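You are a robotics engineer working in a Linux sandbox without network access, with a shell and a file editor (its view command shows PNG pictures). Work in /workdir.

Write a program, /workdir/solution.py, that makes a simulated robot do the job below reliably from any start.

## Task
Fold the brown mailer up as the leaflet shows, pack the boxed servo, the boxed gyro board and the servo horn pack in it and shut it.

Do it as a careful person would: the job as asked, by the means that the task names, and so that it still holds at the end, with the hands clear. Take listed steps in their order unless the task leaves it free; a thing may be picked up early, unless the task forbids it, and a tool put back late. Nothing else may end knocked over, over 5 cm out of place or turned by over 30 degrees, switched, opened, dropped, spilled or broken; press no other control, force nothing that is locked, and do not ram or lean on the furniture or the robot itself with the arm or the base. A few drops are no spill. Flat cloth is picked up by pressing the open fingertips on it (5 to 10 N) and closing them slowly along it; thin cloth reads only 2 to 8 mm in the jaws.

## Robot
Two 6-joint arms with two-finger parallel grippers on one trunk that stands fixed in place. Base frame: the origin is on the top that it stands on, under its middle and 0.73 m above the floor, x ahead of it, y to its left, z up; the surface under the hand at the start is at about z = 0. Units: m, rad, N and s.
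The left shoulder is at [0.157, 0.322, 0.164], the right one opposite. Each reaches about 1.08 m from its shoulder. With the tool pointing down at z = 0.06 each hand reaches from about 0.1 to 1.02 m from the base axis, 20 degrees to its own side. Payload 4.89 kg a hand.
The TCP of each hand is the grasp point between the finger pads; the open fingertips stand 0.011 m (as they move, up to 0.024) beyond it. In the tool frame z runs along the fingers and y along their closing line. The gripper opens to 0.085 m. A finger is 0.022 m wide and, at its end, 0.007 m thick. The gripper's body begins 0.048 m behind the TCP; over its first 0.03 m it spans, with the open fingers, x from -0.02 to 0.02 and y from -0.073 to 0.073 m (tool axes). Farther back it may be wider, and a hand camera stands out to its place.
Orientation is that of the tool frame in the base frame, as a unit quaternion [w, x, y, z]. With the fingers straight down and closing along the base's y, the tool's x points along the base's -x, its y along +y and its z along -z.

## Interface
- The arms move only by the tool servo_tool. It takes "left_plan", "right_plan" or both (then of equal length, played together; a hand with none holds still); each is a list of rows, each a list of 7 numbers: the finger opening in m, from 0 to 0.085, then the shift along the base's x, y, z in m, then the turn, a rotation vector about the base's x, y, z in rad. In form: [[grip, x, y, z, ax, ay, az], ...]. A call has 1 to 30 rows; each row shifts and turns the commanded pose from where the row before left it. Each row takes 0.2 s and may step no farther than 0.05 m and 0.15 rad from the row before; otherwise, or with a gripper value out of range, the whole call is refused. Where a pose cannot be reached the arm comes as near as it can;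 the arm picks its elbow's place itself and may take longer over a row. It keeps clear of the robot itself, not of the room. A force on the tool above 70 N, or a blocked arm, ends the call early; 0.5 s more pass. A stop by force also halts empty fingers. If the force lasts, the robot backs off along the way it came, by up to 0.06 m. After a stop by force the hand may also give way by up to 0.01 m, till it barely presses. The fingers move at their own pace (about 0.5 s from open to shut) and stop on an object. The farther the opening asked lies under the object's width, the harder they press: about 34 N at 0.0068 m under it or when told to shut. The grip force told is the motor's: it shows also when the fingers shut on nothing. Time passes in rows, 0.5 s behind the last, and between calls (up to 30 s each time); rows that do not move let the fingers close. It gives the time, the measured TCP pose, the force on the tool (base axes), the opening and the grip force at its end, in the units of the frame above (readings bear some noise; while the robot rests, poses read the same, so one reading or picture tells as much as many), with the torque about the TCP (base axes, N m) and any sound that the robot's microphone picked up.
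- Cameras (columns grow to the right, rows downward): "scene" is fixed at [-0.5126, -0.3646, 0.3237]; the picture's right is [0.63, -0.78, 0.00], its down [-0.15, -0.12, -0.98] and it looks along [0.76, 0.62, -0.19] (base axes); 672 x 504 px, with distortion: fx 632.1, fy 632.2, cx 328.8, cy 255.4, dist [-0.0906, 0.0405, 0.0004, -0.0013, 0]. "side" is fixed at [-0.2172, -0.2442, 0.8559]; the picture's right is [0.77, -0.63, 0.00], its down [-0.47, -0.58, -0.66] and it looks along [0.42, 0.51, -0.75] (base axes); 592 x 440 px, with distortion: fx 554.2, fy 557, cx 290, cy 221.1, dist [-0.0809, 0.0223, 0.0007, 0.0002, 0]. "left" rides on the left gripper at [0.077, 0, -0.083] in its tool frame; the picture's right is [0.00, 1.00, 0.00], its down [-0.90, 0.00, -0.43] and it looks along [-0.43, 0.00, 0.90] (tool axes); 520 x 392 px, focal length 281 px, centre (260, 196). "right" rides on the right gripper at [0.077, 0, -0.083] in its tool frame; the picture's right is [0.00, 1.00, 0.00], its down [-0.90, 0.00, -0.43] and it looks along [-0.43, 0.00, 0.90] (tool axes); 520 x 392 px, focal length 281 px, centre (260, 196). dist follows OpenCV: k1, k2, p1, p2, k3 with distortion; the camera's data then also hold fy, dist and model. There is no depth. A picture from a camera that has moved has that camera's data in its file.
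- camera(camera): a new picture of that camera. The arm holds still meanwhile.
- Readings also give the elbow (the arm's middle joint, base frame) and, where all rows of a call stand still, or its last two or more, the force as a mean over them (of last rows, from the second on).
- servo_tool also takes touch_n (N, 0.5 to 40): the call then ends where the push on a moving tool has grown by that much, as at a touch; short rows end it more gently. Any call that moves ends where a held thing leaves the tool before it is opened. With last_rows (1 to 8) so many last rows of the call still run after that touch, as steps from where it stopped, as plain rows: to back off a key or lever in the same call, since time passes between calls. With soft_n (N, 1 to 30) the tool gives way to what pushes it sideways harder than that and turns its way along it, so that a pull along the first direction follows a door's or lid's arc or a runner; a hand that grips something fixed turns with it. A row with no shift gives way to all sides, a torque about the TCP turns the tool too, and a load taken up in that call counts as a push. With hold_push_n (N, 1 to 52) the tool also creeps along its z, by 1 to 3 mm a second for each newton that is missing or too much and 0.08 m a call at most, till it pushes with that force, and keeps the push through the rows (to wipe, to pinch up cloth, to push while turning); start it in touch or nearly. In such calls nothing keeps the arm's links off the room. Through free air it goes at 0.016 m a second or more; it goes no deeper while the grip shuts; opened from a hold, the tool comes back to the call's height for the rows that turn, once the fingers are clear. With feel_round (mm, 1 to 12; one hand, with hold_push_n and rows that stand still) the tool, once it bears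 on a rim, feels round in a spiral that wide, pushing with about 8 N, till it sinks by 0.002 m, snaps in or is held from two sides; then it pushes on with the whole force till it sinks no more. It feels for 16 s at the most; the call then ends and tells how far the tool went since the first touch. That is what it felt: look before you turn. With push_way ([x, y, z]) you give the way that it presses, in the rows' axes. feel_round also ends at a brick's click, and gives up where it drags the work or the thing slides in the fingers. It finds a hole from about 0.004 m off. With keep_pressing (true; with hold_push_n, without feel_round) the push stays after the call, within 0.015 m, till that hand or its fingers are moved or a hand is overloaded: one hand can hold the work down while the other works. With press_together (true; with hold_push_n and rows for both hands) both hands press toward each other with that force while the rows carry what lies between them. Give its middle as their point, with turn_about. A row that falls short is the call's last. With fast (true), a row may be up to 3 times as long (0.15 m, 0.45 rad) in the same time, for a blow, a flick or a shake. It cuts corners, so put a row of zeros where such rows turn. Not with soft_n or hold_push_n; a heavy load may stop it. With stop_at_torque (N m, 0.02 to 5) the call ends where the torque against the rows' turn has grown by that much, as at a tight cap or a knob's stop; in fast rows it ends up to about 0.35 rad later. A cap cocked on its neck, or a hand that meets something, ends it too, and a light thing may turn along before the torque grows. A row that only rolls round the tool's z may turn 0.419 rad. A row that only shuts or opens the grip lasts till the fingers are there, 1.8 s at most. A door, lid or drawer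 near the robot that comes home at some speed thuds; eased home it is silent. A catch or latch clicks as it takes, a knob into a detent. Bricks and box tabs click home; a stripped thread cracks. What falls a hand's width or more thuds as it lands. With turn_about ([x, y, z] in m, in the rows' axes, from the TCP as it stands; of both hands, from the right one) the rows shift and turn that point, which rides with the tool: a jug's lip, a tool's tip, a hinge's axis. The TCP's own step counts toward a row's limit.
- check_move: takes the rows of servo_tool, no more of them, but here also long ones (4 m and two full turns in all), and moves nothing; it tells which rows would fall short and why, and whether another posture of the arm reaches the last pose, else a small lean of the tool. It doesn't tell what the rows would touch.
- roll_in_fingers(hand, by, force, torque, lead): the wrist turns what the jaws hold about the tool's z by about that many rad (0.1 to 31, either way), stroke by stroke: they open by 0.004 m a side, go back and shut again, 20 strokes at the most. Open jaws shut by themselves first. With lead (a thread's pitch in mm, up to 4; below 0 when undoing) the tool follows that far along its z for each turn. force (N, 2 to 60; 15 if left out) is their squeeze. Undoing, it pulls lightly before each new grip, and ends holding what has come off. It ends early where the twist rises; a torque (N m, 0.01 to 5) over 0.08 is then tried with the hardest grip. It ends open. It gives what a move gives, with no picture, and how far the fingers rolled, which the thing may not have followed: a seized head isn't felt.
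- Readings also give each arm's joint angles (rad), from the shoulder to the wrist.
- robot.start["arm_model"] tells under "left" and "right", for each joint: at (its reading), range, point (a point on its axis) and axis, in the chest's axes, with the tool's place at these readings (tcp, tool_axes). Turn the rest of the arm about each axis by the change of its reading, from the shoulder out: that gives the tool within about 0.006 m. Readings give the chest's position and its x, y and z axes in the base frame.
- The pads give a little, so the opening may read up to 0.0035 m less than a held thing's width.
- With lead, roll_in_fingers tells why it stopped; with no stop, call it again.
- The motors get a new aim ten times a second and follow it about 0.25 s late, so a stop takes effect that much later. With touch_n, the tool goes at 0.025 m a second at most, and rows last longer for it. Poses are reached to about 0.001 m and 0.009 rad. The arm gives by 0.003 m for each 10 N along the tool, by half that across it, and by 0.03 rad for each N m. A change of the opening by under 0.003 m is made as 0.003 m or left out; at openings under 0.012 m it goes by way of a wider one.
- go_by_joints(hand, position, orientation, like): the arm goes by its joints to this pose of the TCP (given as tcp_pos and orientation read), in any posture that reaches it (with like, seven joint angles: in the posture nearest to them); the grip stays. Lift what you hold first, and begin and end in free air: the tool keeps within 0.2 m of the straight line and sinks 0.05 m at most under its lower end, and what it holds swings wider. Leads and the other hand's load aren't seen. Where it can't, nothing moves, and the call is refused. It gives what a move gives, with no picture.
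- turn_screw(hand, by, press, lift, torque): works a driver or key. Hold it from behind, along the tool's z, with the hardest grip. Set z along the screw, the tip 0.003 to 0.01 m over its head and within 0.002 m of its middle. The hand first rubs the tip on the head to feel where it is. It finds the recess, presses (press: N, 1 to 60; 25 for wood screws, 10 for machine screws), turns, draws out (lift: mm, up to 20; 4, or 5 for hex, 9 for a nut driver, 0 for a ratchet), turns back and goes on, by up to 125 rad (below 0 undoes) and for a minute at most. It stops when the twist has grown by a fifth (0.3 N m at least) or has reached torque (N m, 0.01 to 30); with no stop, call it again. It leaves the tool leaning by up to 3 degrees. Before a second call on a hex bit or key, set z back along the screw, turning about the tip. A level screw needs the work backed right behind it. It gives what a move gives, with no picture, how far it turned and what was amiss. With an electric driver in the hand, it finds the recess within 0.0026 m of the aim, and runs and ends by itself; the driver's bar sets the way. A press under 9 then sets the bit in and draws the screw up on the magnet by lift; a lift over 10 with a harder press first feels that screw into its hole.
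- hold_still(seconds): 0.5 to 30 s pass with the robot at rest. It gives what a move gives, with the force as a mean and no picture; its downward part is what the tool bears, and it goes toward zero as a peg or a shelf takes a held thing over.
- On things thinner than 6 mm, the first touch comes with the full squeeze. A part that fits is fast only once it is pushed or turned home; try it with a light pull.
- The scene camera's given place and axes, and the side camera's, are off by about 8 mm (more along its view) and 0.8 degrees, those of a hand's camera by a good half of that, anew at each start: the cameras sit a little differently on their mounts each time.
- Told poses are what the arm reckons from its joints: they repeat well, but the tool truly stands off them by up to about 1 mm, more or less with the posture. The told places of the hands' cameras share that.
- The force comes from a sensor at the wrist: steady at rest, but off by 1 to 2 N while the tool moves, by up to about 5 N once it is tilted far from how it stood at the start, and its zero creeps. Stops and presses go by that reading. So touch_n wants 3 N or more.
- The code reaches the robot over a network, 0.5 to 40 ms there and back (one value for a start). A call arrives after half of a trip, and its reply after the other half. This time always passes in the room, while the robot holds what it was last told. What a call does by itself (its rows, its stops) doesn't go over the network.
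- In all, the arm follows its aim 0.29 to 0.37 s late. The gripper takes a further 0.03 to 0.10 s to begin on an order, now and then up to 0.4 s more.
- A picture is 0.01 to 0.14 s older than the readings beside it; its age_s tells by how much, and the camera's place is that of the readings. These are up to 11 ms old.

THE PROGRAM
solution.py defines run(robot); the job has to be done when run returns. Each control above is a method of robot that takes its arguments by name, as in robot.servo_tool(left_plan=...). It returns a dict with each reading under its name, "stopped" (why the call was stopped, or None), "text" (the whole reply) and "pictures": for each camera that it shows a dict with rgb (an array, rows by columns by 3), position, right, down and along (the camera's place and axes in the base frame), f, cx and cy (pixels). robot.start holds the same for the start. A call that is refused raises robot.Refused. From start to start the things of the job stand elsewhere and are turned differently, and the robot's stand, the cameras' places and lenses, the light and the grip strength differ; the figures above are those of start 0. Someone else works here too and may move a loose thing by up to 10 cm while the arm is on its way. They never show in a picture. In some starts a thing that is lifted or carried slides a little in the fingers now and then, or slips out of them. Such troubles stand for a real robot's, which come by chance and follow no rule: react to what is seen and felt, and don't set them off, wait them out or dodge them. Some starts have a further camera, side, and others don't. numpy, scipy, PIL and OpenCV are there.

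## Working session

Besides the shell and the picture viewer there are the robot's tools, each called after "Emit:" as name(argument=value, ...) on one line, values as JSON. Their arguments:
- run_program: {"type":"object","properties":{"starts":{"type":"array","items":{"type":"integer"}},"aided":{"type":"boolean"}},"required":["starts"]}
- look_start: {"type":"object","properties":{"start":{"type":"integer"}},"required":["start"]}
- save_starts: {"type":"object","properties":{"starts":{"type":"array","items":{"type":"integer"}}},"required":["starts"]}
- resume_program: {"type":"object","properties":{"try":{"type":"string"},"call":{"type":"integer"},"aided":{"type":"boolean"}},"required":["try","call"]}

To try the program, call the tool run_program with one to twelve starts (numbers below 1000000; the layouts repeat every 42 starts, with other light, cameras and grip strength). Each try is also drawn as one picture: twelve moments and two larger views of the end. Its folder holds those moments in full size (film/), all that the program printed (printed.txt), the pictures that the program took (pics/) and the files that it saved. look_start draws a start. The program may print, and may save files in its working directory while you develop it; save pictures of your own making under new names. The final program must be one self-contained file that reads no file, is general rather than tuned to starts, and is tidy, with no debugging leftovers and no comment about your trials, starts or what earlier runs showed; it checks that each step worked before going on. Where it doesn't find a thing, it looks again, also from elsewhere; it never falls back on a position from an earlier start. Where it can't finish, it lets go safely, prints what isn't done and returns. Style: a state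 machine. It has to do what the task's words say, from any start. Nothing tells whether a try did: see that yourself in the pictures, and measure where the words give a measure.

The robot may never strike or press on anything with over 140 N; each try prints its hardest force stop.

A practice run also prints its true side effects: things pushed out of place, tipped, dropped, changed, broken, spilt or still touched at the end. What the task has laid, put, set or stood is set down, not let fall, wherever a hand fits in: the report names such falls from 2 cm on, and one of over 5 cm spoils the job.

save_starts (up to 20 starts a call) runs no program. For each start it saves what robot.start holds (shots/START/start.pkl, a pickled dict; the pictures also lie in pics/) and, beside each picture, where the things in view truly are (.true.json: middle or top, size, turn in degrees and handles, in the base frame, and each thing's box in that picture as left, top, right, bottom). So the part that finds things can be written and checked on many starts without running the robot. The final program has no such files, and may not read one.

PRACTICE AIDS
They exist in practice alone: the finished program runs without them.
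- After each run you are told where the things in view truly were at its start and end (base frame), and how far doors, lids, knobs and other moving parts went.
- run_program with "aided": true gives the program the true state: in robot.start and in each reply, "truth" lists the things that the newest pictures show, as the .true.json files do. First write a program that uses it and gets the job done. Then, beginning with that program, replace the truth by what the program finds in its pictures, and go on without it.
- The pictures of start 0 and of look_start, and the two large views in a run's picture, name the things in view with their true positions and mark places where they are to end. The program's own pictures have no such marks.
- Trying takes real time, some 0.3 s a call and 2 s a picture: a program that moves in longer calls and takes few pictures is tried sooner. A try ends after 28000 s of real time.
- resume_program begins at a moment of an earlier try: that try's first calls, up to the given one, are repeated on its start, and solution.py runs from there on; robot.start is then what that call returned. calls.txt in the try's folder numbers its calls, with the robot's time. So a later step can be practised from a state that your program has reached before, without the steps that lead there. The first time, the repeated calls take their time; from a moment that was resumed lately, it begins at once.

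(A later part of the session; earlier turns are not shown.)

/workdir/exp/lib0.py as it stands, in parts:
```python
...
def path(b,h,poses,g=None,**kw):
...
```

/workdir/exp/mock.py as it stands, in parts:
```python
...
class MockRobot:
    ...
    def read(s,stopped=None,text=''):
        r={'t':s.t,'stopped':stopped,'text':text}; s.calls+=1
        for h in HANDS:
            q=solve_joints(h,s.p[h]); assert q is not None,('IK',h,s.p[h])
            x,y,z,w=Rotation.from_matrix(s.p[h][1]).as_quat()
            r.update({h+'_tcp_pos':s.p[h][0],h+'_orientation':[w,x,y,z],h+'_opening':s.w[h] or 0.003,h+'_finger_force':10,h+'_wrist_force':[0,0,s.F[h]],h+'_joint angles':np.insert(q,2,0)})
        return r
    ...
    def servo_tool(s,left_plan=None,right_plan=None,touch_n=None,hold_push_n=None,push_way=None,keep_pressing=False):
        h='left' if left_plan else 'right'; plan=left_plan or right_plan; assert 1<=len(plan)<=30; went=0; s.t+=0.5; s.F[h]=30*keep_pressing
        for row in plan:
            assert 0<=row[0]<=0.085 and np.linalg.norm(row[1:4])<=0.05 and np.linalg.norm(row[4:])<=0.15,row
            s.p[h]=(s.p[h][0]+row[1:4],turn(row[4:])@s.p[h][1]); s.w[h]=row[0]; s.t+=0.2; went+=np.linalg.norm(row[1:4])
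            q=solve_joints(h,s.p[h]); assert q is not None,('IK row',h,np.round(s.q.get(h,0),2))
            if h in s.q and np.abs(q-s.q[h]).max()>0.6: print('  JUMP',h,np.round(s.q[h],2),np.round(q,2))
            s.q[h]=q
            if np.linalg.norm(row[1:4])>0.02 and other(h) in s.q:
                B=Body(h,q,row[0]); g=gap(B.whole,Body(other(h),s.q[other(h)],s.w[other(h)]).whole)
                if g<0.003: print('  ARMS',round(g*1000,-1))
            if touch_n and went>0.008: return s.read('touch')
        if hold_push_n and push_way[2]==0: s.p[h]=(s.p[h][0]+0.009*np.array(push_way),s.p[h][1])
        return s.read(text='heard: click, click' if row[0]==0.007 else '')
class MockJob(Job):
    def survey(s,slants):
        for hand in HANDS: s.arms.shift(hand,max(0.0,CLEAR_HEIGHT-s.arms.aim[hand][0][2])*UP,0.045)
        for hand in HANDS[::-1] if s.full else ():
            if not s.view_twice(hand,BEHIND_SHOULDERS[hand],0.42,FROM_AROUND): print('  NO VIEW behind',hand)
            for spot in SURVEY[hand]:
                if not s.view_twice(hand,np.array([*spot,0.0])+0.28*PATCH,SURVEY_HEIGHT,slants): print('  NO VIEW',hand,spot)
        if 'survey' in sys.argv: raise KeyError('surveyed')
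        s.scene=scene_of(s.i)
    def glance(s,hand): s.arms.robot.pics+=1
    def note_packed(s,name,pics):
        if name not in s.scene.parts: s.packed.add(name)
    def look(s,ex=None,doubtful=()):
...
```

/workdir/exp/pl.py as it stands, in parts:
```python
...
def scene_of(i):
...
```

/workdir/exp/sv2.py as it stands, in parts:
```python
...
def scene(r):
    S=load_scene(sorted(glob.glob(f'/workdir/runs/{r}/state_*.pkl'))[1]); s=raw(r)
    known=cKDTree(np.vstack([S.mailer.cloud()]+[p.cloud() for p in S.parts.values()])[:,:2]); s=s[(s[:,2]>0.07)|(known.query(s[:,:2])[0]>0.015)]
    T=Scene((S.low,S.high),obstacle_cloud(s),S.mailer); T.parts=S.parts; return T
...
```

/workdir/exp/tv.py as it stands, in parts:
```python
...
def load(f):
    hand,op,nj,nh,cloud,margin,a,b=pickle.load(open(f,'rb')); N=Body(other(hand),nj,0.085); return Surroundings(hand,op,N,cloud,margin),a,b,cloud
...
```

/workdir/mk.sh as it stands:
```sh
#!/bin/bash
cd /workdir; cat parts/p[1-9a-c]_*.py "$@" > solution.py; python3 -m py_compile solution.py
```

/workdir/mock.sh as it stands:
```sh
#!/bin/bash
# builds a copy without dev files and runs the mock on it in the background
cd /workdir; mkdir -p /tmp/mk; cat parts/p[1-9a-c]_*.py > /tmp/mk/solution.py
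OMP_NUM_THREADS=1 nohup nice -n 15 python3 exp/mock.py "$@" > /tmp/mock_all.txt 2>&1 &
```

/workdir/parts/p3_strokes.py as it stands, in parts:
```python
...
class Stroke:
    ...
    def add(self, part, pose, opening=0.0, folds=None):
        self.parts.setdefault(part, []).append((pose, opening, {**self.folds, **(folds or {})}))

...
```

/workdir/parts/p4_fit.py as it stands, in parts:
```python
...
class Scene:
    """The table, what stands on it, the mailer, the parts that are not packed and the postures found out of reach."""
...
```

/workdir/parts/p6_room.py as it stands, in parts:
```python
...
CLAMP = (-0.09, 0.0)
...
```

```bash
cd /workdir && cat parts/p4_fit.py; cat exp/pl.py
```

```text
# ---------------------------------------------------------------- fitting strokes to the arms

LEAST_ROOM, STATION_ROOM, AMPLE_ROOM = 0.0, 0.006, 0.014
Fit = namedtuple("Fit", "room hand stroke hold rest")


def upstanding(cloud):
    return np.vstack([cloud[cloud[:, 2] > 0.008], FAR_AWAY])


@lru_cache(maxsize=2000)
def card_tree(folds, without):
    return cKDTree(upstanding(card_dots(dict(folds), without) * MM))


def card_room(mailer, folds, shape, without=()):
    """The room between balls and the panels that stand up."""
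    placed = np.column_stack([mailer.local(shape[:, :3]) * MM, shape[:, 3]])
    return clearance(card_tree(tuple((name, round(angle)) for name, angle in folds.items()), without), placed)


def shared_room(mailer, hold, holder, worker, least):
    """The smallest room of a holding arm while the other one goes through its bodies."""
    room = AMPLE_ROOM
    for neighbour, folds in worker[len(worker) // 2:] + worker[:len(worker) // 2]:
        room = min(room, *holder.gaps_to(neighbour).values(), card_room(mailer, folds, holder.arm) - 0.012,
                   card_room(mailer, folds, holder.hand, hold.touches) + 0.008)
        if room < least:
            return -1.0
    return room


def low_balls(shape, height):
    return shape[shape[:, 2] - shape[:, 3] < height]


class Operation:
    """Strokes that do one thing in different ways, the holds that may go with them and the hands that may work."""

    def __init__(self, strokes, holds=(), hands=HANDS):
        self.strokes, self.holds, self.hands = strokes, holds, hands

    @cached_property
    def card(self):
        """All places that the card passes through, in the mailer's frame."""
        return thinned(np.vstack([card_dots(folds) for _, _, folds in self.strokes[0].samples]), 12.0)

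    @cached_property
    def result(self):
        return thinned(card_dots(self.strokes[0].samples[-1][2]), 12.0)


def footprint(frame, fit, card=np.zeros((0, 3))):
    """The places low over the table that the hands and the card pass through."""
    keys = fit.stroke.samples + (fit.hold.samples if fit.hold else [])
    hands = [low_balls(place_hand(frame.place(pose), opening), 0.03)[:, :3] for pose, opening, _ in keys]
    return np.vstack(hands + [frame.world(card[card[:, 2] < 30])])


# ---------------------------------------------------------------- planning on the table

BASE_CORNERS = lifted(PANELS["base"][3], 0.0)
FEET = [foot_of(hand)[:2] for hand in HANDS]
FLAT_CARD = thinned(card_dots({}), 12.0)
STATION_STEP = np.array([0.04, 0.04, 15 * DEG])
BETWEEN_ARMS = (0.27, -0.05)
CARRY_WEIGHT = np.array([1.0, 1.0, 0.25])


class Scene:
    """The table, what stands on it, the mailer, the parts that are not packed and the postures found out of reach."""

    def __init__(self, bounds, obstacles, mailer):
        self.low, self.high = bounds
        self.obstacles, self.things = obstacles, cKDTree(obstacles)
        self.mailer = mailer
        self.parts = {}
        self.barred = []

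    def cloud(self, without=None):
        parts = [part.cloud() for name, part in self.parts.items() if name != without]
        return np.vstack([self.obstacles, self.mailer.cloud(), *parts])

    def inset(self, points):
        """How far all the points lie within the table's rim."""
        flat = np.atleast_2d(points)[:, :2]
        return min((flat - self.low).min(initial=1.0), (self.high - flat).min(initial=1.0))

    def card_gaps(self, mailer, card, lasting):
        """The room of the card's points beyond the margins to keep; where they last, the shoulders must swing past."""
        card, lasting = mailer.world(card), mailer.world(lasting)
        raised, tall = upstanding(card), np.vstack([lasting[lasting[:, 2] > 0.09], FAR_AWAY])
        return {"base on the table": self.inset(mailer.world(BASE_CORNERS)),
                "card to things": min(0.05, self.things.query(card, distance_upper_bound=0.05)[0].min()) - 0.018,
                "card to pole": (cdist(raised, POLE[:, :3]) - POLE[:, 3]).min() - 0.015,
                "card to feet": cdist(raised[:, :2], FEET).min() - 0.095,
                "card to shoulders": (cdist(tall, SWINGING[:, :3]) - SWINGING[:, 3]).min() - 0.015}

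    def best_rest(self, hand, bodies):
        """(room, number) of the posture in which an arm best waits while the other one goes through these bodies."""
        rooms = []
        for waiting in RESTING[hand]:
            rooms.append(min(AMPLE_ROOM, clearance(self.things, waiting.swept) - 0.012,
                             *(value for body in bodies for value in body.gaps_to(waiting).values())))
            if rooms[-1] == AMPLE_ROOM:
                break
        return max(rooms), int(np.argmax(rooms))

    def bodies_along(self, frame, hand, stroke, things, least):
        """The arm's smallest room along a stroke and its (body, folds) there, or no bodies if that is under least."""
        chain = []
        for pose, opening, folds in stroke.samples:
            joints = solve_joints(hand, frame.place(pose))
            if joints is None or (chain and np.abs(joints - chain[-1][0]).max() > 0.9):
                return -1.0, []
            chain.append((joints, opening, folds))
        if any(name == hand and np.linalg.norm((chain[0][0] - joints) * JOINT_WEIGHT) < 0.05 for name, joints in self.barred):
            return -1.0, []
        room, bodies = AMPLE_ROOM, []
        for joints, opening, folds in chain:
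            body = Body(hand, joints, opening)
            room = min(room, *body.gaps().values(), clearance(things, body.swept) - 0.012,
                       card_room(frame, folds, body.arm) - 0.012, self.inset(low_balls(body.hand, 0.008)))
            if room < least:
                return -1.0, []
            bodies.append((body, folds))
        return room, bodies

    def fit_arms(self, frame, operation, least, enough=AMPLE_ROOM, things=None):
        """The hand, stroke and hold with the most room, or None; the first with enough room ends the search."""
        best, things = None, things or self.things
        for hand in sorted(operation.hands, key=lambda name: np.linalg.norm(frame.centre - foot_of(name))):
            holders = {}
            for stroke in operation.strokes:
                own, worker = self.bodies_along(frame, hand, stroke, things, least)
                for hold in (operation.holds or [None]) if worker else ():
                    rest = 0
                    if hold is None:
                        room, rest = self.best_rest(other(hand), [body for body, _ in worker[:0:-2] + worker[:1]])
                    else:
                        if hold not in holders:
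                            holders[hold] = self.bodies_along(frame, other(hand), hold, things, least)
                        room, bodies = holders[hold]
                        if min(room, own) >= least:
                            room = min(room, shared_room(frame, hold, bodies[-1][0], worker, least))
                    if min(room, own) >= least:
                        best = Fit(min(room, own), hand, stroke, hold, rest)
                        least = best.room + 0.002
                        if least > enough:
                            return best
        return best

    def fit(self, mailer, operation, least=LEAST_ROOM, enough=AMPLE_ROOM):
        if min(self.card_gaps(mailer, operation.card, operation.result).values()) < least - STATION_ROOM:
            return None
        return self.fit_arms(mailer, operation, least, enough)

    def fit_grasp(self, part, strokes, hands=HANDS):
        things = cKDTree(upstanding(self.cloud(without=part.name)), balanced_tree=False, compact_nodes=False)
        return self.fit_arms(part, Operation(strokes, hands=hands), LEAST_ROOM, things=things)

    def stations(self, operations, near, leeway):
        """Distinct places of the mailer that suit all operations: near ones and those with leeway first."""
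        @lru_cache(maxsize=None)
        def suits(cell):
            return all(self.fit(mailer_at(cell), operation, STATION_ROOM, STATION_ROOM) for operation in operations)

        def mailer_at(cell):
            x, y, yaw = cell * STATION_STEP
            return Mailer((x, y), yaw, self.mailer.folds)

        cells = itertools.product(range(4, 14), range(-12, 11), range(24))
        queue = sorted((near.apart(mailer_at(cell)), False, cell) for cell in cells)
        given = []
        while queue:
            cost, proven, cell = heapq.heappop(queue)
            if any(mailer_at(cell).apart(station) < 0.07 for station in given):
                continue
            if proven:
                given.append(mailer_at(cell))
                yield given[-1]
            elif suits(cell):
                failing = sum(not suits(tuple(cell + way)) for way in np.vstack([np.eye(3, dtype=int), -np.eye(3, dtype=int)]))
                heapq.heappush(queue, (cost + leeway * failing, True, cell))

    def beset_by(self, parts):
        """The same scene with these parts as fixed obstacles."""
        scene = Scene((self.low, self.high), np.vstack([self.obstacles, *(part.cloud() for part in parts)]), self.mailer)
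        scene.barred = self.barred
        return scene

    def plan_move(self, operations, parts, least_way):
        """A carry to a place well away from the parts that suits the first operation and, if it can be, the later ones."""
        spots = np.vstack([FAR_AWAY, *(part.cloud() for part in parts)])[:, :2]
        for count in range(len(operations), 0, -1) or [0]:
            stations = (station for station in self.stations([Operation(carrying_strokes(self.mailer.folds)), *operations[:count]], self.mailer, 0.012)
                        if station.apart(self.mailer) >= least_way and cdist(station.cloud()[:, :2], spots).min() > 0.06)
            for station in itertools.islice(stations, 6):
                if plan := self.plan_carry(self.mailer, station):
                    return plan
        return None

    def plan_carry(self, mailer, station):
        """A fit for the pinch by which the mailer can be slid to the station, and its places on the way; or None."""
        folds = mailer.folds
        card = thinned(card_dots(folds), 12.0)
        turning = wrap(station.yaw - mailer.yaw)
        start = np.array([*mailer.centre[:2], mailer.yaw])
        grips = []
        for stroke, hand in itertools.product(carrying_strokes(folds), HANDS):
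            ends = [self.bodies_along(place, hand, stroke, self.things, LEAST_ROOM)[1] for place in (mailer, station)]
            if all(ends):
                room, rest = self.best_rest(other(hand), [body for end in ends for body, _ in end])
                if room >= LEAST_ROOM:
                    grips.append(Fit(room, hand, stroke, None, rest))

        def gaps(state):
            trial = Mailer(state[:2], state[2], folds)
            joints = solve_joints(fit.hand, trial.place(fit.stroke.parts["hold"][0][0]))
            if joints is None:
                return {"reach": -1.0}
            body = Body(fit.hand, joints, CARD * MM)
            return {**self.card_gaps(trial, card, card), **body.gaps(), **body.gaps_to(RESTING[other(fit.hand)][fit.rest]),
                    "things": clearance(self.things, body.swept) - 0.012, "card": card_room(trial, folds, body.arm) - 0.012}

        for rounds in (0, 250):
            for way in (turning, turning - 2 * np.pi * np.sign(turning)):
                goal = np.array([*station.centre[:2], mailer.yaw + way])
                low, high = np.minimum(start, goal) - [0.1, 0.15, 0.5], np.maximum(start, goal) + [0.1, 0.15, 0.5]
                for fit in grips if abs(way) < 4.2 else ():
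                    path = plan_path(gaps, start, goal, CARRY_WEIGHT, low, high, rounds)
                    if path:
                        return fit, [Mailer(state[:2], state[2], folds)
                                     for a, b in zip(path, path[1:]) for state in line(a, b, CARRY_WEIGHT, 0.02)[1:]]
        return None

    def plan_pushes(self, station, suits, tries=2500):
        """Pushes that slide the flat blank to a place near the station that suits: each a (fit, its places); or None."""
        allowed = {name: min(0.0, value - 0.002) for name, value in self.card_gaps(self.mailer, FLAT_CARD, FLAT_CARD).items()}
        queue, order, seen = [], itertools.count(), set()

        @lru_cache(maxsize=None)
        def touching(blank, spot, inward):
            return [(hand, style) for style in PUSH_STYLES for hand in HANDS
                    if self.bodies_along(blank, hand, pushing(spot, inward, style), self.things, 0.002)[1]]

        def branch(blank, plan):
            for (spot, inward), veer, length in itertools.product(PUSH_SPOTS, (0, -20, 20), (30, 70, 120)):
                end = slid(blank, spot, inward + veer, length)
                cost = 0.035 * len(plan) + 0.0003 * abs(veer) + end.apart(station)
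                heapq.heappush(queue, (cost, next(order), blank, plan, end, (spot, inward, veer, length)))

        branch(self.mailer, [])
        while queue and tries:
            _, _, blank, plan, end, (spot, inward, veer, length) = heapq.heappop(queue)
            cell = tuple(np.round([*end.centre[:2] / 0.02, end.yaw / 0.12]))
            if cell in seen:
                continue
            tries -= 1
            places = [slid(blank, spot, inward + veer, way) for way in steps(0, length, 25)[1:]]
            if any(value < allowed[name] for place in places for name, value in self.card_gaps(place, FLAT_CARD, FLAT_CARD).items()):
                continue
            fits = (self.fit_arms(blank, Operation([pushing(spot, inward, style, veer, length)], hands=(hand,)), 0.002)
                    for hand, style in touching(blank, spot, inward))
            fit = next(filter(None, fits), None)
            if fit:
                seen.add(cell)
                plan = plan + [(fit, [blank, *places])]
                if end.apart(station) < 0.03 and suits(end):
                    return plan
                branch(end, plan)
        return None

    def free_place(self, part, hand, stroke, busy):
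        """A place out of the busy ones and far from the work where this grasp can set a part down, and its fit; or None."""
        taken = cKDTree(np.vstack([busy, self.cloud(without=part.name), POLE[:4, :3]])[:, :2])
        spots = [np.array([x, y]) for x in np.arange(0.16, 0.56, 0.04) for y in np.arange(-0.72, 0.7, 0.04)]
        spots = [spot for spot in spots if self.inset(spot) > 0.06 and taken.query(spot)[0] > 0.085]
        spots.sort(key=lambda spot: 0.25 * np.linalg.norm(spot - part.centre[:2]) - min(0.6, np.linalg.norm(spot - (0.25, -0.05))))
        for spot, angle in itertools.product(spots, (0, 45, -45, 90, -90, 135, -135, 180)):
            place = Part(part.name, spot, part.yaw + angle * DEG)
            fit = self.fit_grasp(place, [stroke], (hand,))
            if fit and self.fit_grasp(place, packing_grasps(part.name), (hand,)):
                return place, fit
        return None

    def plan_parking(self, part, busy):
        """A grasp of a part, a free place for it and the fit there; or None."""
        for hand in sorted(HANDS, key=lambda name: np.linalg.norm(part.centre - foot_of(name))):
            grasp = self.fit_grasp(part, any_grasps(part.name), (hand,))
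            parking = grasp and self.free_place(part, hand, grasp.stroke, busy)
            if parking:
                return grasp, *parking
        return None
import sys,time; sys.path[:0]=['/workdir','/workdir/exp']
from draw import *
def scene_of(i):
    import os,pickle
    if os.path.exists(f'/workdir/exp/scenes/{i}.pkl'):
        b,o,m,parts=pickle.load(open(f'/workdir/exp/scenes/{i}.pkl','rb'))['scene']
        S=Scene(b,o,Mailer(*m)); S.parts={n:Part(n,*v) for n,v in parts.items()}; return S
    t=truth(i); A='mailer leaflet' in t and t['mailer leaflet']['centre'][0]>0.2
    obst=FAR_AWAY
    if A:
        L=leaflet_cloud(t['mailer leaflet']['centre'],t['mailer leaflet']['yaw']); obst=obstacle_cloud(np.repeat(L[L[:,2]>0.03]+[0,0,0.01],8,0))
    b=(np.array([-0.05,-0.85]),np.array([0.66,0.55])) if A else (np.array([-0.05,-0.9]),np.array([0.40,0.45]))
    S=Scene(b,obst,Mailer(t['brown mailer']['centre'],t['brown mailer']['yaw']*DEG))
    for n in PARTS:
        S.parts[n]=Part(n,t[n]['centre'],t[n]['yaw']*DEG) if n in t else Part(n,(0.15,-0.15),0.5)
    return S
def ps(m): return f'({m.centre[0]:.2f},{m.centre[1]:.2f},{m.yaw/DEG%360:.0f})'
def one(i):
    S=scene_of(i); f=S.mailer.folds; op=Operation(front_strokes(f),base_holds(f)); t=time.time(); M=Map(230,str(i)); M.dots(S.obstacles[:-1]); M.mailer(S.mailer); M.rect(S.low,S.high)
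    for p in S.parts.values(): M.part(p)
    out=f'{i} {ps(S.mailer)} '
    if S.fit(S.mailer,op): return out+'fits',M
    st=next(S.stations([op],S.mailer,5),None); out+=f'-> {st and ps(st)} {time.time()-t:.0f}s '; t=time.time()
    if st:
        plan=S.plan_pushes(st,op); out+=f'{time.time()-t:.0f}s '
        for fit,pl in plan or []:
            out+=fit.hand[0]+ps(pl[-1]); M.dots(pl[0].world([k[0][0]/MM for k in fit.stroke.parts['push']]),(0,0,255))
        if plan: M.mailer(pl[-1],(200,0,0))
    return out,M
if __name__=='__main__':
    from multiprocessing import Pool
    maps=[]
    for o,M in Pool(2).imap(one,[int(a) for a in sys.argv[1:]] or range(42)): print(o,flush=True); maps.append(M)
    save(maps,4,'plans')
```

```bash
cd /workdir && cat parts/p6_room.py; ls exp/scenes | head -50; cat exp/aid.py
```

```text
# ---------------------------------------------------------------- the table and what stands on it

FLOOR_WARMTH = 0.14
TABLE_BACK = -0.05
CLAMP = (-0.09, 0.0)
GRAIN = 0.02


def table_grey(pictures):
    """The table's colour in these pictures of one camera: the least warm of the common colours before the robot."""
    shades = []
    for picture in pictures:
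        spots = picture.ground(picture.pixels[::4, ::4])
        near = (np.abs(spots[..., 0] - 0.18) < 0.16) & (np.abs(spots[..., 1]) < 0.48) & (picture.clear[::4, ::4] > 0)
        shades.append(picture.shade[::4, ::4][near])
    shades = np.vstack(shades)
    shades -= shades.mean(1, keepdims=True)
    warmth = shades[:, 0] - shades[:, 2]
    return np.median(shades[np.abs(warmth - np.percentile(warmth, 15)) < 0.12], axis=0)


def table_bounds(pictures, mailer):
    """The corners of the table top, within the arms' room: it ends where the warmer floor shows."""
    xs, ys = (np.arange(low, high, 0.005) for low, high in zip(ROOM_LOW, ROOM_HIGH))
    grid = np.dstack([*np.meshgrid(xs, ys, indexing="ij"), np.zeros((len(xs), len(ys)))])
    floor, seen = np.zeros(grid.shape[:2]), np.zeros(grid.shape[:2])
    for picture in pictures:
        pixels = picture.project(grid)
        shown = picture.shows(pixels) & (sample(cv2.dilate(Model(mailer).silhouette(picture), np.ones((9, 9))), pixels) == 0)
        floor += shown * (sample(cv2.GaussianBlur(picture.warm, (0, 0), 1), pixels) > FLOOR_WARMTH)
        seen += shown

    def ends(places, floor, seen, middle):
        gone = (seen.sum(1) > 15) & (floor.sum(1) > 0.6 * seen.sum(1))
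        return max([places[0], *places[gone & (places < -middle)]]), min([places[-1], *places[gone & (places > middle)]])

    back, front = ends(xs - 0.12, floor[:, np.abs(ys) < 0.45], seen[:, np.abs(ys) < 0.45], 0.15)
    rows = (xs > 0.05) & (xs < min(front + 0.1, 0.35))
    right, left = ends(ys, floor[rows].T, seen[rows].T, 0.45)
    return np.array([max(back + 0.12, TABLE_BACK), right]), np.array([front + 0.12, left])


def texture(picture):
    return picture.grey - cv2.GaussianBlur(picture.grey, (0, 0), 2.5)


def standing_points(first, second):
    """Points on things that stand up from the table, from two pictures taken a little apart."""
    here, there = texture(first), texture(second)
    corners = np.float32([[100, 100], [400, 100], [400, 300], [100, 300]])

    def mean(image):
        return cv2.blur(image, (11, 11))

    def likeness(height):
        warp = cv2.getPerspectiveTransform(np.float32(second.project(first.ground(corners, height))), corners)
        moved, clear = (cv2.warpPerspective(image, warp, here.shape[::-1]) for image in (there, second.clear))
        both = cv2.erode(first.clear * clear, np.ones((11, 11)))
        return both * mean(here * moved) / np.sqrt((mean(here ** 2) + GRAIN ** 2) * (mean(moved ** 2) + GRAIN ** 2))

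    heights = first.eye[2] * (1 - 1 / np.arange(0.92, 2.3, 0.025))
    scores = np.array([likeness(height) for height in heights])
    best, top = scores.argmax(0), scores.max(0)
    rival = np.where(np.abs(np.arange(len(heights))[:, None, None] - best) > 3, scores, 0).max(0)
    standing = (top > 0.7) & (top > rival + 0.15) & (heights[best] > 0.035) & (best < len(heights) - 1)
    return first.ground(first.pixels[standing], heights[best[standing], None])


def obstacle_cloud(points):
    """Thins the points out, drops strays, and carries all but the pole's clamp down to the table; low ones get a skirt."""
    cells, counts = np.unique(np.round(points / 0.015), axis=0, return_counts=True)
    cells = cells[counts >= 8] * 0.015
    if len(cells):
        tree = cKDTree(cells)
        cells = cells[np.logical_and(*(tree.query_ball_point(cells, reach, return_length=True) >= least for reach, least in ((0.04, 8), (0.1, 36))))]
    loose = cells[np.linalg.norm(cells[:, :2] - CLAMP, axis=1) > 0.075]
    columns = [loose * [1, 1, share] for share in np.linspace(0, 1, 14)]
    skirts = [loose[loose[:, 2] < 0.05] * [1, 1, 0] + 0.022 * heading(angle) for angle in np.arange(8) * np.pi / 4]
    return thinned(np.vstack([cells, *columns, *skirts, FAR_AWAY]), 0.0075)


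# ---------------------------------------------------------------- finding the parts

BEARINGS = np.array([heading(angle)[:2] for angle in np.arange(24) * np.pi / 12])
INSIDE = lifted(list(itertools.product(range(-81, 82, 3), range(-51, 52, 3))), 20.0)


def part_colour(picture, name):
    """How strongly each pixel has this part's colour."""
    first_hue, last_hue = PARTS[name][1]
    strength, hue = cv2.cartToPolar(picture.warm, 3 * picture.green, angleInDegrees=True)
    return strength * ((hue > first_hue) & (hue < last_hue) & (picture.shade.max(2) > np.log(20)))


def lies_within(pictures, name, mailer):
    """Whether a patch of the part's colour shows on the mailer's floor."""
    spots, model, areas = mailer.world(INSIDE), Model(mailer), [0.0]
    for picture in pictures:
        pixels = picture.project(spots)
        coloured = sample(cv2.medianBlur(part_colour(picture, name), 3), pixels) > 0.25
        areas.append(9.0 * (coloured & picture.shows(pixels) & model.exposed(picture.eye, spots)).sum())
    return max(areas) > 200


def find_parts(picture, name):
    """Every patch of this part's colour that has its shape, as (misfit in metres, part)."""
    size, strength = PARTS[name][0], part_colour(picture, name)
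    count, labels = cv2.connectedComponents(np.uint8(strength > 0.17))
    scale = picture.focal / picture.eye[2]
    areas = np.bincount(labels[strength > 0.45], minlength=count) / scale ** 2
    found = []
    for label in np.flatnonzero((areas > 0.0002) & (areas < 0.008)):
        pixels = picture.pixels[labels == label]
        if picture.shows(pixels).mean() < 0.6 or pixels.min() < 2 or np.any(pixels > picture.pixels[-3, -3]):
            continue
        extent = (pixels @ BEARINGS.T).max(0)

        def misses(values):
            corners = picture.project(Part(name, values[:2], values[2]).cloud())
            return np.append((corners @ BEARINGS.T).max(0) + values[3] - extent, 2 * values[3])

        middle = picture.ground(pixels.mean(0), size[2] * MM)
        fit = min((least_squares(misses, [*middle[:2], yaw, 0.0], x_scale=[0.01, 0.01, 0.3, 3]) for yaw in (0, 0.8, 1.6, 2.4)),
                  key=lambda result: result.cost)
        far = np.linalg.norm(middle - picture.eye)
        found.append((np.sqrt(np.mean(fit.fun ** 2)) * far / picture.focal, Part(name, fit.x[:2], fit.x[2])))
    return found
1.pkl
11.pkl
12.pkl
15.pkl
17.pkl
20.pkl
21.pkl
23.pkl
26.pkl
29.pkl
31.pkl
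33.pkl
35.pkl
38.pkl
4.pkl
5.pkl


# ---- development helpers
import pickle, os, time, traceback
np.set_printoptions(suppress=True, legacy='1.25')
RESUME, STOP, TROUBLES = None, None, 8
def truth_of(res):
    t = res.get('truth') or []; t = t['things'] if isinstance(t, dict) else t
    return {x['name'].replace('brown mailer ', ''): x for x in t}
def short(n): return n.replace('front wall','front').replace('back wall','back').replace('tuck flap','flap').replace('outer wall','outer').replace('inner wall','inner').replace('wall top','top').replace('lid wing','wing')
def abbr(n): return ''.join(w[0] for w in n.split()).upper() if ' ' in n else n
def notes(r): return [l[:110] for l in r['text'].split('\n') if l and not l.startswith(('t:', 'left_', 'right_', 'chest', 'left joints', 'right joints', 'stops so far'))]
def ps(m): return f'({m.centre[0]:.3f},{m.centre[1]:.3f},{m.yaw/DEG%360:.1f})'
def true_mailer(t):
    f = {short(k): v['now'] for k, v in t.items() if 'now' in v and short(k) in PANELS}; pose = None
    for k in ('front wall', 'back wall'):
        if k in t:
            a = np.array(t[k]['axis']); yaw = np.arctan2(a[1], a[0]) + (np.pi if k == 'front wall' else 0)
            pose = (np.array(t[k]['pivot']) + turn(yaw * UP)[:, 1] * (0.0565 if k == 'front wall' else -0.0565), yaw)
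    if 'brown mailer' in t: pose = (t['brown mailer']['centre'], t['brown mailer']['yaw'] * DEG)
    return pose, f
FITS = []; _measure = measure_mailer
def measure_mailer(*a):
    FITS.append(_measure(*a))
    if FITS[-1].agreement < GOOD_FIT: print(f'    poor fit {FITS[-1].agreement:.2f}/{FITS[-1].count} of {len(a[0])} pictures')
    return FITS[-1]
class Spy:
    def __init__(s, robot): s.robot = robot; s.start = robot.start; s.Refused = robot.Refused; s.last = None; s.n = 0; s.hp = ''
    def __getattr__(s, name):
        def call(**k):
            r = s.last = getattr(s.robot, name)(**k); s.n += 1
            hp = [l for l in r['text'].split('\n') if 'hardest' in l]
            if hp and hp[0].split('hardest', 1)[1] != s.hp: s.hp = hp[0].split('hardest', 1)[1]; print(f'    #{s.n} PRESS', s.hp[:150])
            if name != 'camera' and ((r['stopped'] and 'touch_n' not in k) or 'heard' in r['text']): print(f'    #{s.n} t={r["t"]}', notes(r))
            return r
        return call
class DevJob(Job):
    def __init__(s, robot):
        s.spy = Spy(robot); Job.__init__(s, s.spy); s.tag = ''; s.t = {}; s.log = []; s.k = 0; take = s.eyes.take
        def logged(hand):
            p = take(hand); r = s.spy.last; t = truth_of(r); s.t.update(t); m = s.scene and s.scene.mailer
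            d = {k: v for k, v in r['pictures'][hand].items() if k != 'rgb'}
            s.log.append(dict(hand=hand, data=d, png=cv2.imencode('.png', p.rgb)[1], joints={h: s.arms.joints(h) for h in HANDS}, opening={h: s.arms.opening(h) for h in HANDS},
                              truth=t, tag=s.tag, state=s.now, n=s.spy.n, belief=m and (m.centre, m.yaw, dict(m.folds)), mounts={h: s.eyes.mounts.errors.reshape(2, 6)[k] for k, h in enumerate(HANDS)}, greys=dict(s.eyes.greys)))
            return p
        s.eyes.take = logged; s.now = None; s.cpu = time.process_time()
    def flush(s):
        if s.log: pickle.dump(s.log, open(f'log_{s.k:03d}.pkl', 'wb')); s.log = []
    def next_state(s):
        s.flush(); s.k += 1; sc = s.scene
        pickle.dump(dict(scene=sc and ((sc.low, sc.high), sc.obstacles, (sc.mailer.centre, sc.mailer.yaw, sc.mailer.folds), {n: (p.centre, p.yaw) for n, p in sc.parts.items()}),
                         free_front=s.free_front, done=s.done, rightings=s.rightings, upset=s.upset, rests=s.rests, mounts=(s.eyes.mounts.errors, s.eyes.mounts.sureness), greys=s.eyes.greys, grip=s.arms.grip, holder=s.holder,
                         hold=s.hold and (s.hold.folds, s.hold.touches, s.hold.notes, s.hold.parts)), open(f'state_{s.spy.n:04d}.pkl', 'wb'))
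        s.now = Job.next_state(s)
        print(f'== #{s.spy.n} t={s.arms.reading["t"]:.0f} cpu={time.process_time() - s.cpu:.0f} {time.strftime("%H:%M:%S")}', end=' ')
        if STOP and s.now and (s.now[0] == STOP or (STOP == '*' and s.now[0] not in ('search', 'seek', 'recover'))): raise Trouble('dev stop')
        if s.tries['recover',] > TROUBLES: raise Trouble('dev stop: troubles')
        return s.now
    def resume(s, path):
        d = pickle.load(open(path, 'rb')); b, o, m, parts = d['scene']
        s.scene = Scene(b, o, Mailer(*m)); s.scene.parts = {n: Part(n, *v) for n, v in parts.items()}
        s.eyes.greys, s.arms.grip, s.holder = (d[k] for k in ('greys', 'grip', 'holder'))
        s.done = d['done'] if 'done' in d else d['packed'] | ({'back'} if d['pressed'] else set()) | {x + ' wall' for x in SIDES if is_rolled(m[2], x)}
        s.free_front = d.get('free_front', 84.0)
        s.rightings, s.upset, s.rests = d.get('rightings', int(d.get('righted', 0))), d.get('upset', False), d.get('rests', s.rests)
        s.eyes.mounts = Mounts(np.concatenate([d['mounts'][h] for h in HANDS])) if isinstance(d['mounts'], dict) else Mounts(*d['mounts'])
        if d['hold']: f, t, n, p = d['hold']; s.hold = Stroke(f, t, **n); s.hold.parts = p
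    def compare(s, tag, folds=False):
        pose, f = true_mailer(s.t); m = s.scene.mailer
        if pose is None:
            if folds: print('   ', tag, ps(m), ' '.join(f'{abbr(k)}={v:.0f}' for k, v in m.folds.items() if abs(v) > 3 and abs(v - 90) > 3))
            return None
        e = Mailer(*pose, m.folds | f); d = e.local(m.centre); tilt = s.t.get('brown mailer', {}).get('tilt')
        if folds or e.apart(m) > 0.0025:
            print('   ', tag, ps(e), f'err {d[0]:.1f},{d[1]:.1f},{wrap(m.yaw - e.yaw) / DEG:.1f}', f'tilt {tilt}' if tilt else '',
                  ' '.join(f'{abbr(k)}={v:.0f}({m.folds[k]:.0f})' for k, v in sorted(f.items()) if abs(v - m.folds[k]) > 4 or (k == 'back' and v > 5)) if folds else '')
        return e
    def survey(s, slants):
        s.tag = 'survey'; Job.survey(s, slants); s.compare('survey', True); sc = s.scene
        print('    table', np.round([*sc.low, *sc.high], 2), 'obstacles', len(sc.obstacles), np.round([*sc.obstacles[:-1].min(0, initial=9), *sc.obstacles[:-1].max(0, initial=-9)], 2),
              {n[-5:]: (round(np.linalg.norm(p.centre[:2] - s.t[n]['centre'][:2]) * 1000), round(wrap(2 * (p.yaw - s.t[n]['yaw'] * DEG)) / 2 / DEG)) for n, p in sc.parts.items() if n in s.t})
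    def glance(s, hand):
        s.tag = 'glance'; s.t = {}
        try: Job.glance(s, hand)
        except Trouble: s.compare('glance', True); raise
        if s.t: s.compare('glance')
        s.tag = ''
    def look(s, *a, **k):
        s.tag = 'look'; s.t = {}; measure = s.eyes.measure
        try: return Job.look(s, *a, **k)
        finally: s.compare(f'look {FITS[-1].agreement:.2f}/{FITS[-1].count}' if FITS else 'look', True); s.tag = ''
    def prepare(s, op, *l):
        f = Job.prepare(s, op, *l); print(f'    fit {f.hand[0]}{op.strokes.index(f.stroke)} hold {[h.spot for h in op.holds].index(f.hold.spot) if f.hold else None} room {f.room * 1000:.0f} #{s.spy.n}'); return f
    def carry(s, *ops, **k):
        Job.carry(s, *ops, **k); print(f'    carried to {ps(s.scene.mailer)} #{s.spy.n}')
    def park(s, name, busy=FAR_AWAY):
        s.tag = 'park'; Job.park(s, name, busy); print(f'    parked {name[-5:]} {ps(s.scene.parts[name])} #{s.spy.n}')
    def push_blank(s, fit):
        print('    push', fit.hand, np.round(fit.stroke.parts['push'][0][0][0][:2] * 1000), '->', np.round(fit.stroke.parts['push'][-1][0][0][:2] * 1000)); Job.push_blank(s, fit)
    def place_blank(s):
        look = s.look
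        def told(**k): print('    predicted', ps(s.scene.mailer), 'station', ps(s.station)); look(**k)
        s.look = told
        try: Job.place_blank(s)
        finally: del s.look
def run(robot):
    import contextlib
    with open('out.txt', 'w', buffering=1) as f, contextlib.redirect_stdout(f): dev_run(robot)
    L = open('out.txt').read().split('\n'); print('\n'.join([l[:90] for l in L if l.startswith('  ') and not l.startswith('   ')][:8] + [l[:150] for l in L[-3:]]))
def dev_run(robot):
    job = DevJob(robot)
    if RESUME: job.resume(RESUME)
    try: job.run()
    except Exception: print(traceback.format_exc()[-900:])
    job.flush(); print('calls', job.spy.n, 't', job.arms.reading['t'], 'cpu', round(time.process_time() - job.cpu))
```

```bash
cd /workdir && python3 - <<'E'
import re
s=open('exp/mock.py').read()
s=s.replace("s.packed.add(name)","s.done.add(name)")
s=s.replace("if touch_n and went>0.008","if touch_n and touch_n<20 and went>0.008")
s=s.replace("s.scene=scene_of(s.i)","s.scene=scene_of(s.i); o=s.scene.obstacles; near=np.linalg.norm(o[:,:2]-CLAMP,axis=1)<0.075\n        if near.any():\n            S=Scene((s.scene.low,s.scene.high),o[~near|(o[:,2]>o[near,2].max()-0.06)],s.scene.mailer); S.parts=s.scene.parts; s.scene=S")
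open('exp/mock.py','w').write(s)
E
ls runs | tail -20; ls runs/060_start45 | head -40; cat runs/060_start45/out.txt | head -30
python3 - <<'E'
import pickle,numpy as np,glob
for f in sorted(glob.glob('/workdir/exp/scenes/*.pkl')):
    b,o,m,p=pickle.load(open(f,'rb'))['scene']; near=np.linalg.norm(o[:,:2]-(-0.09,0),axis=1)<0.1
    print(f[-8:],near.sum(), o[near].min(0) if near.any() else '', o[near].max(0) if near.any() else '')
E
```

```text
058_start31
058_start33
058_start35
058_start4
058_start5
059_start0
060_start43
060_start45
060_start46
060_start47
060_start53
060_start65
060_start68
060_start72
060_start73
060_start75
060_start80
060_start83
061_start65
062_start65
calls.txt
film
film.png
log_001.pkl
log_003.pkl
log_005.pkl
log_007.pkl
log_009.pkl
out.txt
pics
printed.txt
solution.py
state_0000.pkl
state_0040.pkl
state_0047.pkl
state_0054.pkl
state_0060.pkl
state_0067.pkl
== #0 t=0 cpu=0 18:56:37 search
    survey (0.068,0.200,273.0) err 0.3,1.1,0.1  
    table [-0.05 -0.92  0.66  0.58] obstacles 6734 [-0.12 -0.38  0.    0.69  0.43  0.27] {' pack': (1, 2), 'board': (1, 1), 'servo': (1, 0)}
== #40 t=77 cpu=28 18:59:53 place_blank
  the blank cannot be pushed to a place with room for the arms
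== #40 t=77 cpu=323 19:15:12 recover
    look 0.93/717 (0.068,0.200,273.0) err -0.6,1.5,0.1  
== #47 t=126 cpu=326 19:15:45 place_blank
  the blank cannot be pushed to a place with room for the arms
== #47 t=126 cpu=589 19:24:00 recover
    look 0.91/695 (0.068,0.200,273.0) err -0.3,1.6,0.1  
== #54 t=173 cpu=592 19:24:30 place_blank
  the blank cannot be pushed to a place with room for the arms
== #54 t=173 cpu=763 19:28:29 recover
    look 0.92/695 (0.068,0.200,273.0) err -0.2,1.7,0.1  
== #60 t=215 cpu=766 19:29:07 place_blank
  the blank cannot be pushed to a place with room for the arms
== #60 t=215 cpu=978 19:32:55 recover
    look 0.93/721 (0.068,0.200,273.0) err -0.2,1.7,0.0  
== #67 t=264 cpu=981 19:33:29 The mailer is not finished: the step 'place_blank' does not work. Packed so far: nothing.
calls 69 t 272.7 cpu 981
es/1.pkl 455 [-0.12  -0.045  0.   ] [-0.06   0.045  0.135]
s/11.pkl 427 [-0.135 -0.045  0.   ] [-0.06   0.045  0.135]
s/12.pkl 0  
s/15.pkl 600 [-0.18 -0.09  0.  ] [-0.06   0.03   0.165]
s/17.pkl 0  
s/20.pkl 393 [-0.12  -0.045  0.   ] [-0.06  0.03  0.12]
s/21.pkl 429 [-0.12 -0.06  0.  ] [-0.06   0.045  0.135]
s/23.pkl 1003 [-0.18 -0.09  0.  ] [-0.06    0.0975  0.18  ]
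s/26.pkl 0  
s/29.pkl 393 [-0.135 -0.045  0.   ] [-0.06   0.045  0.105]
s/31.pkl 333 [-0.12 -0.03  0.  ] [-0.06  0.03  0.12]
s/33.pkl 415 [-0.15  -0.075  0.   ] [-0.06   0.045  0.12 ]
s/35.pkl 366 [-0.12 -0.06  0.  ] [-0.06   0.045  0.105]
s/38.pkl 0  
es/4.pkl 402 [-0.135 -0.045  0.   ] [-0.06   0.045  0.135]
es/5.pkl 444 [-0.135 -0.045  0.   ] [-0.06   0.045  0.135]
```

```bash
cd /workdir && python3 - <<'E'
import pickle,numpy as np,shutil
s=open('exp/mock.py').read()
s=s.replace("(o[:,2]>o[near,2].max()-0.06)","(o[:,2]>0.07)")
open('exp/mock.py','w').write(s)
import sys; sys.path[:0]=['/workdir']
d=pickle.load(open('runs/060_start45/state_0040.pkl','rb'))
pickle.dump({'scene':d['scene']},open('exp/scenes/3.pkl','wb'))
b,o,m,p=d['scene']
near=o[:,0]<0.1
print(np.round(o[near].min(0),3),np.round(o[near].max(0),3), (np.linalg.norm(o[near,:2]-(-0.09,0),axis=1)).max())
E
./mk.sh && ./mock.sh 3 41 23 1 4 38 5 11 15 20 21 29 31 33 35; sleep 420; cat /tmp/mock_all.txt
```

```text
[-0.12  -0.045  0.   ] [-0.06   0.045  0.12 ] 0.04743416490252569
3 cpu 110 sim 1097 calls 387 pics 49 push 5 park 3 carry 8 | The mailer is packed and shut. {}
41 cpu 124 sim 949 calls 335 pics 43 push 3 park 2 carry 7 | The mailer is packed and shut. {}
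23 cpu 157 sim 904 calls 320 pics 41 push 0 park 3 carry 7 | The mailer is packed and shut. {}
1 cpu 135 sim 886 calls 313 pics 41 push 0 park 3 carry 6 | The mailer is packed and shut. {}
```

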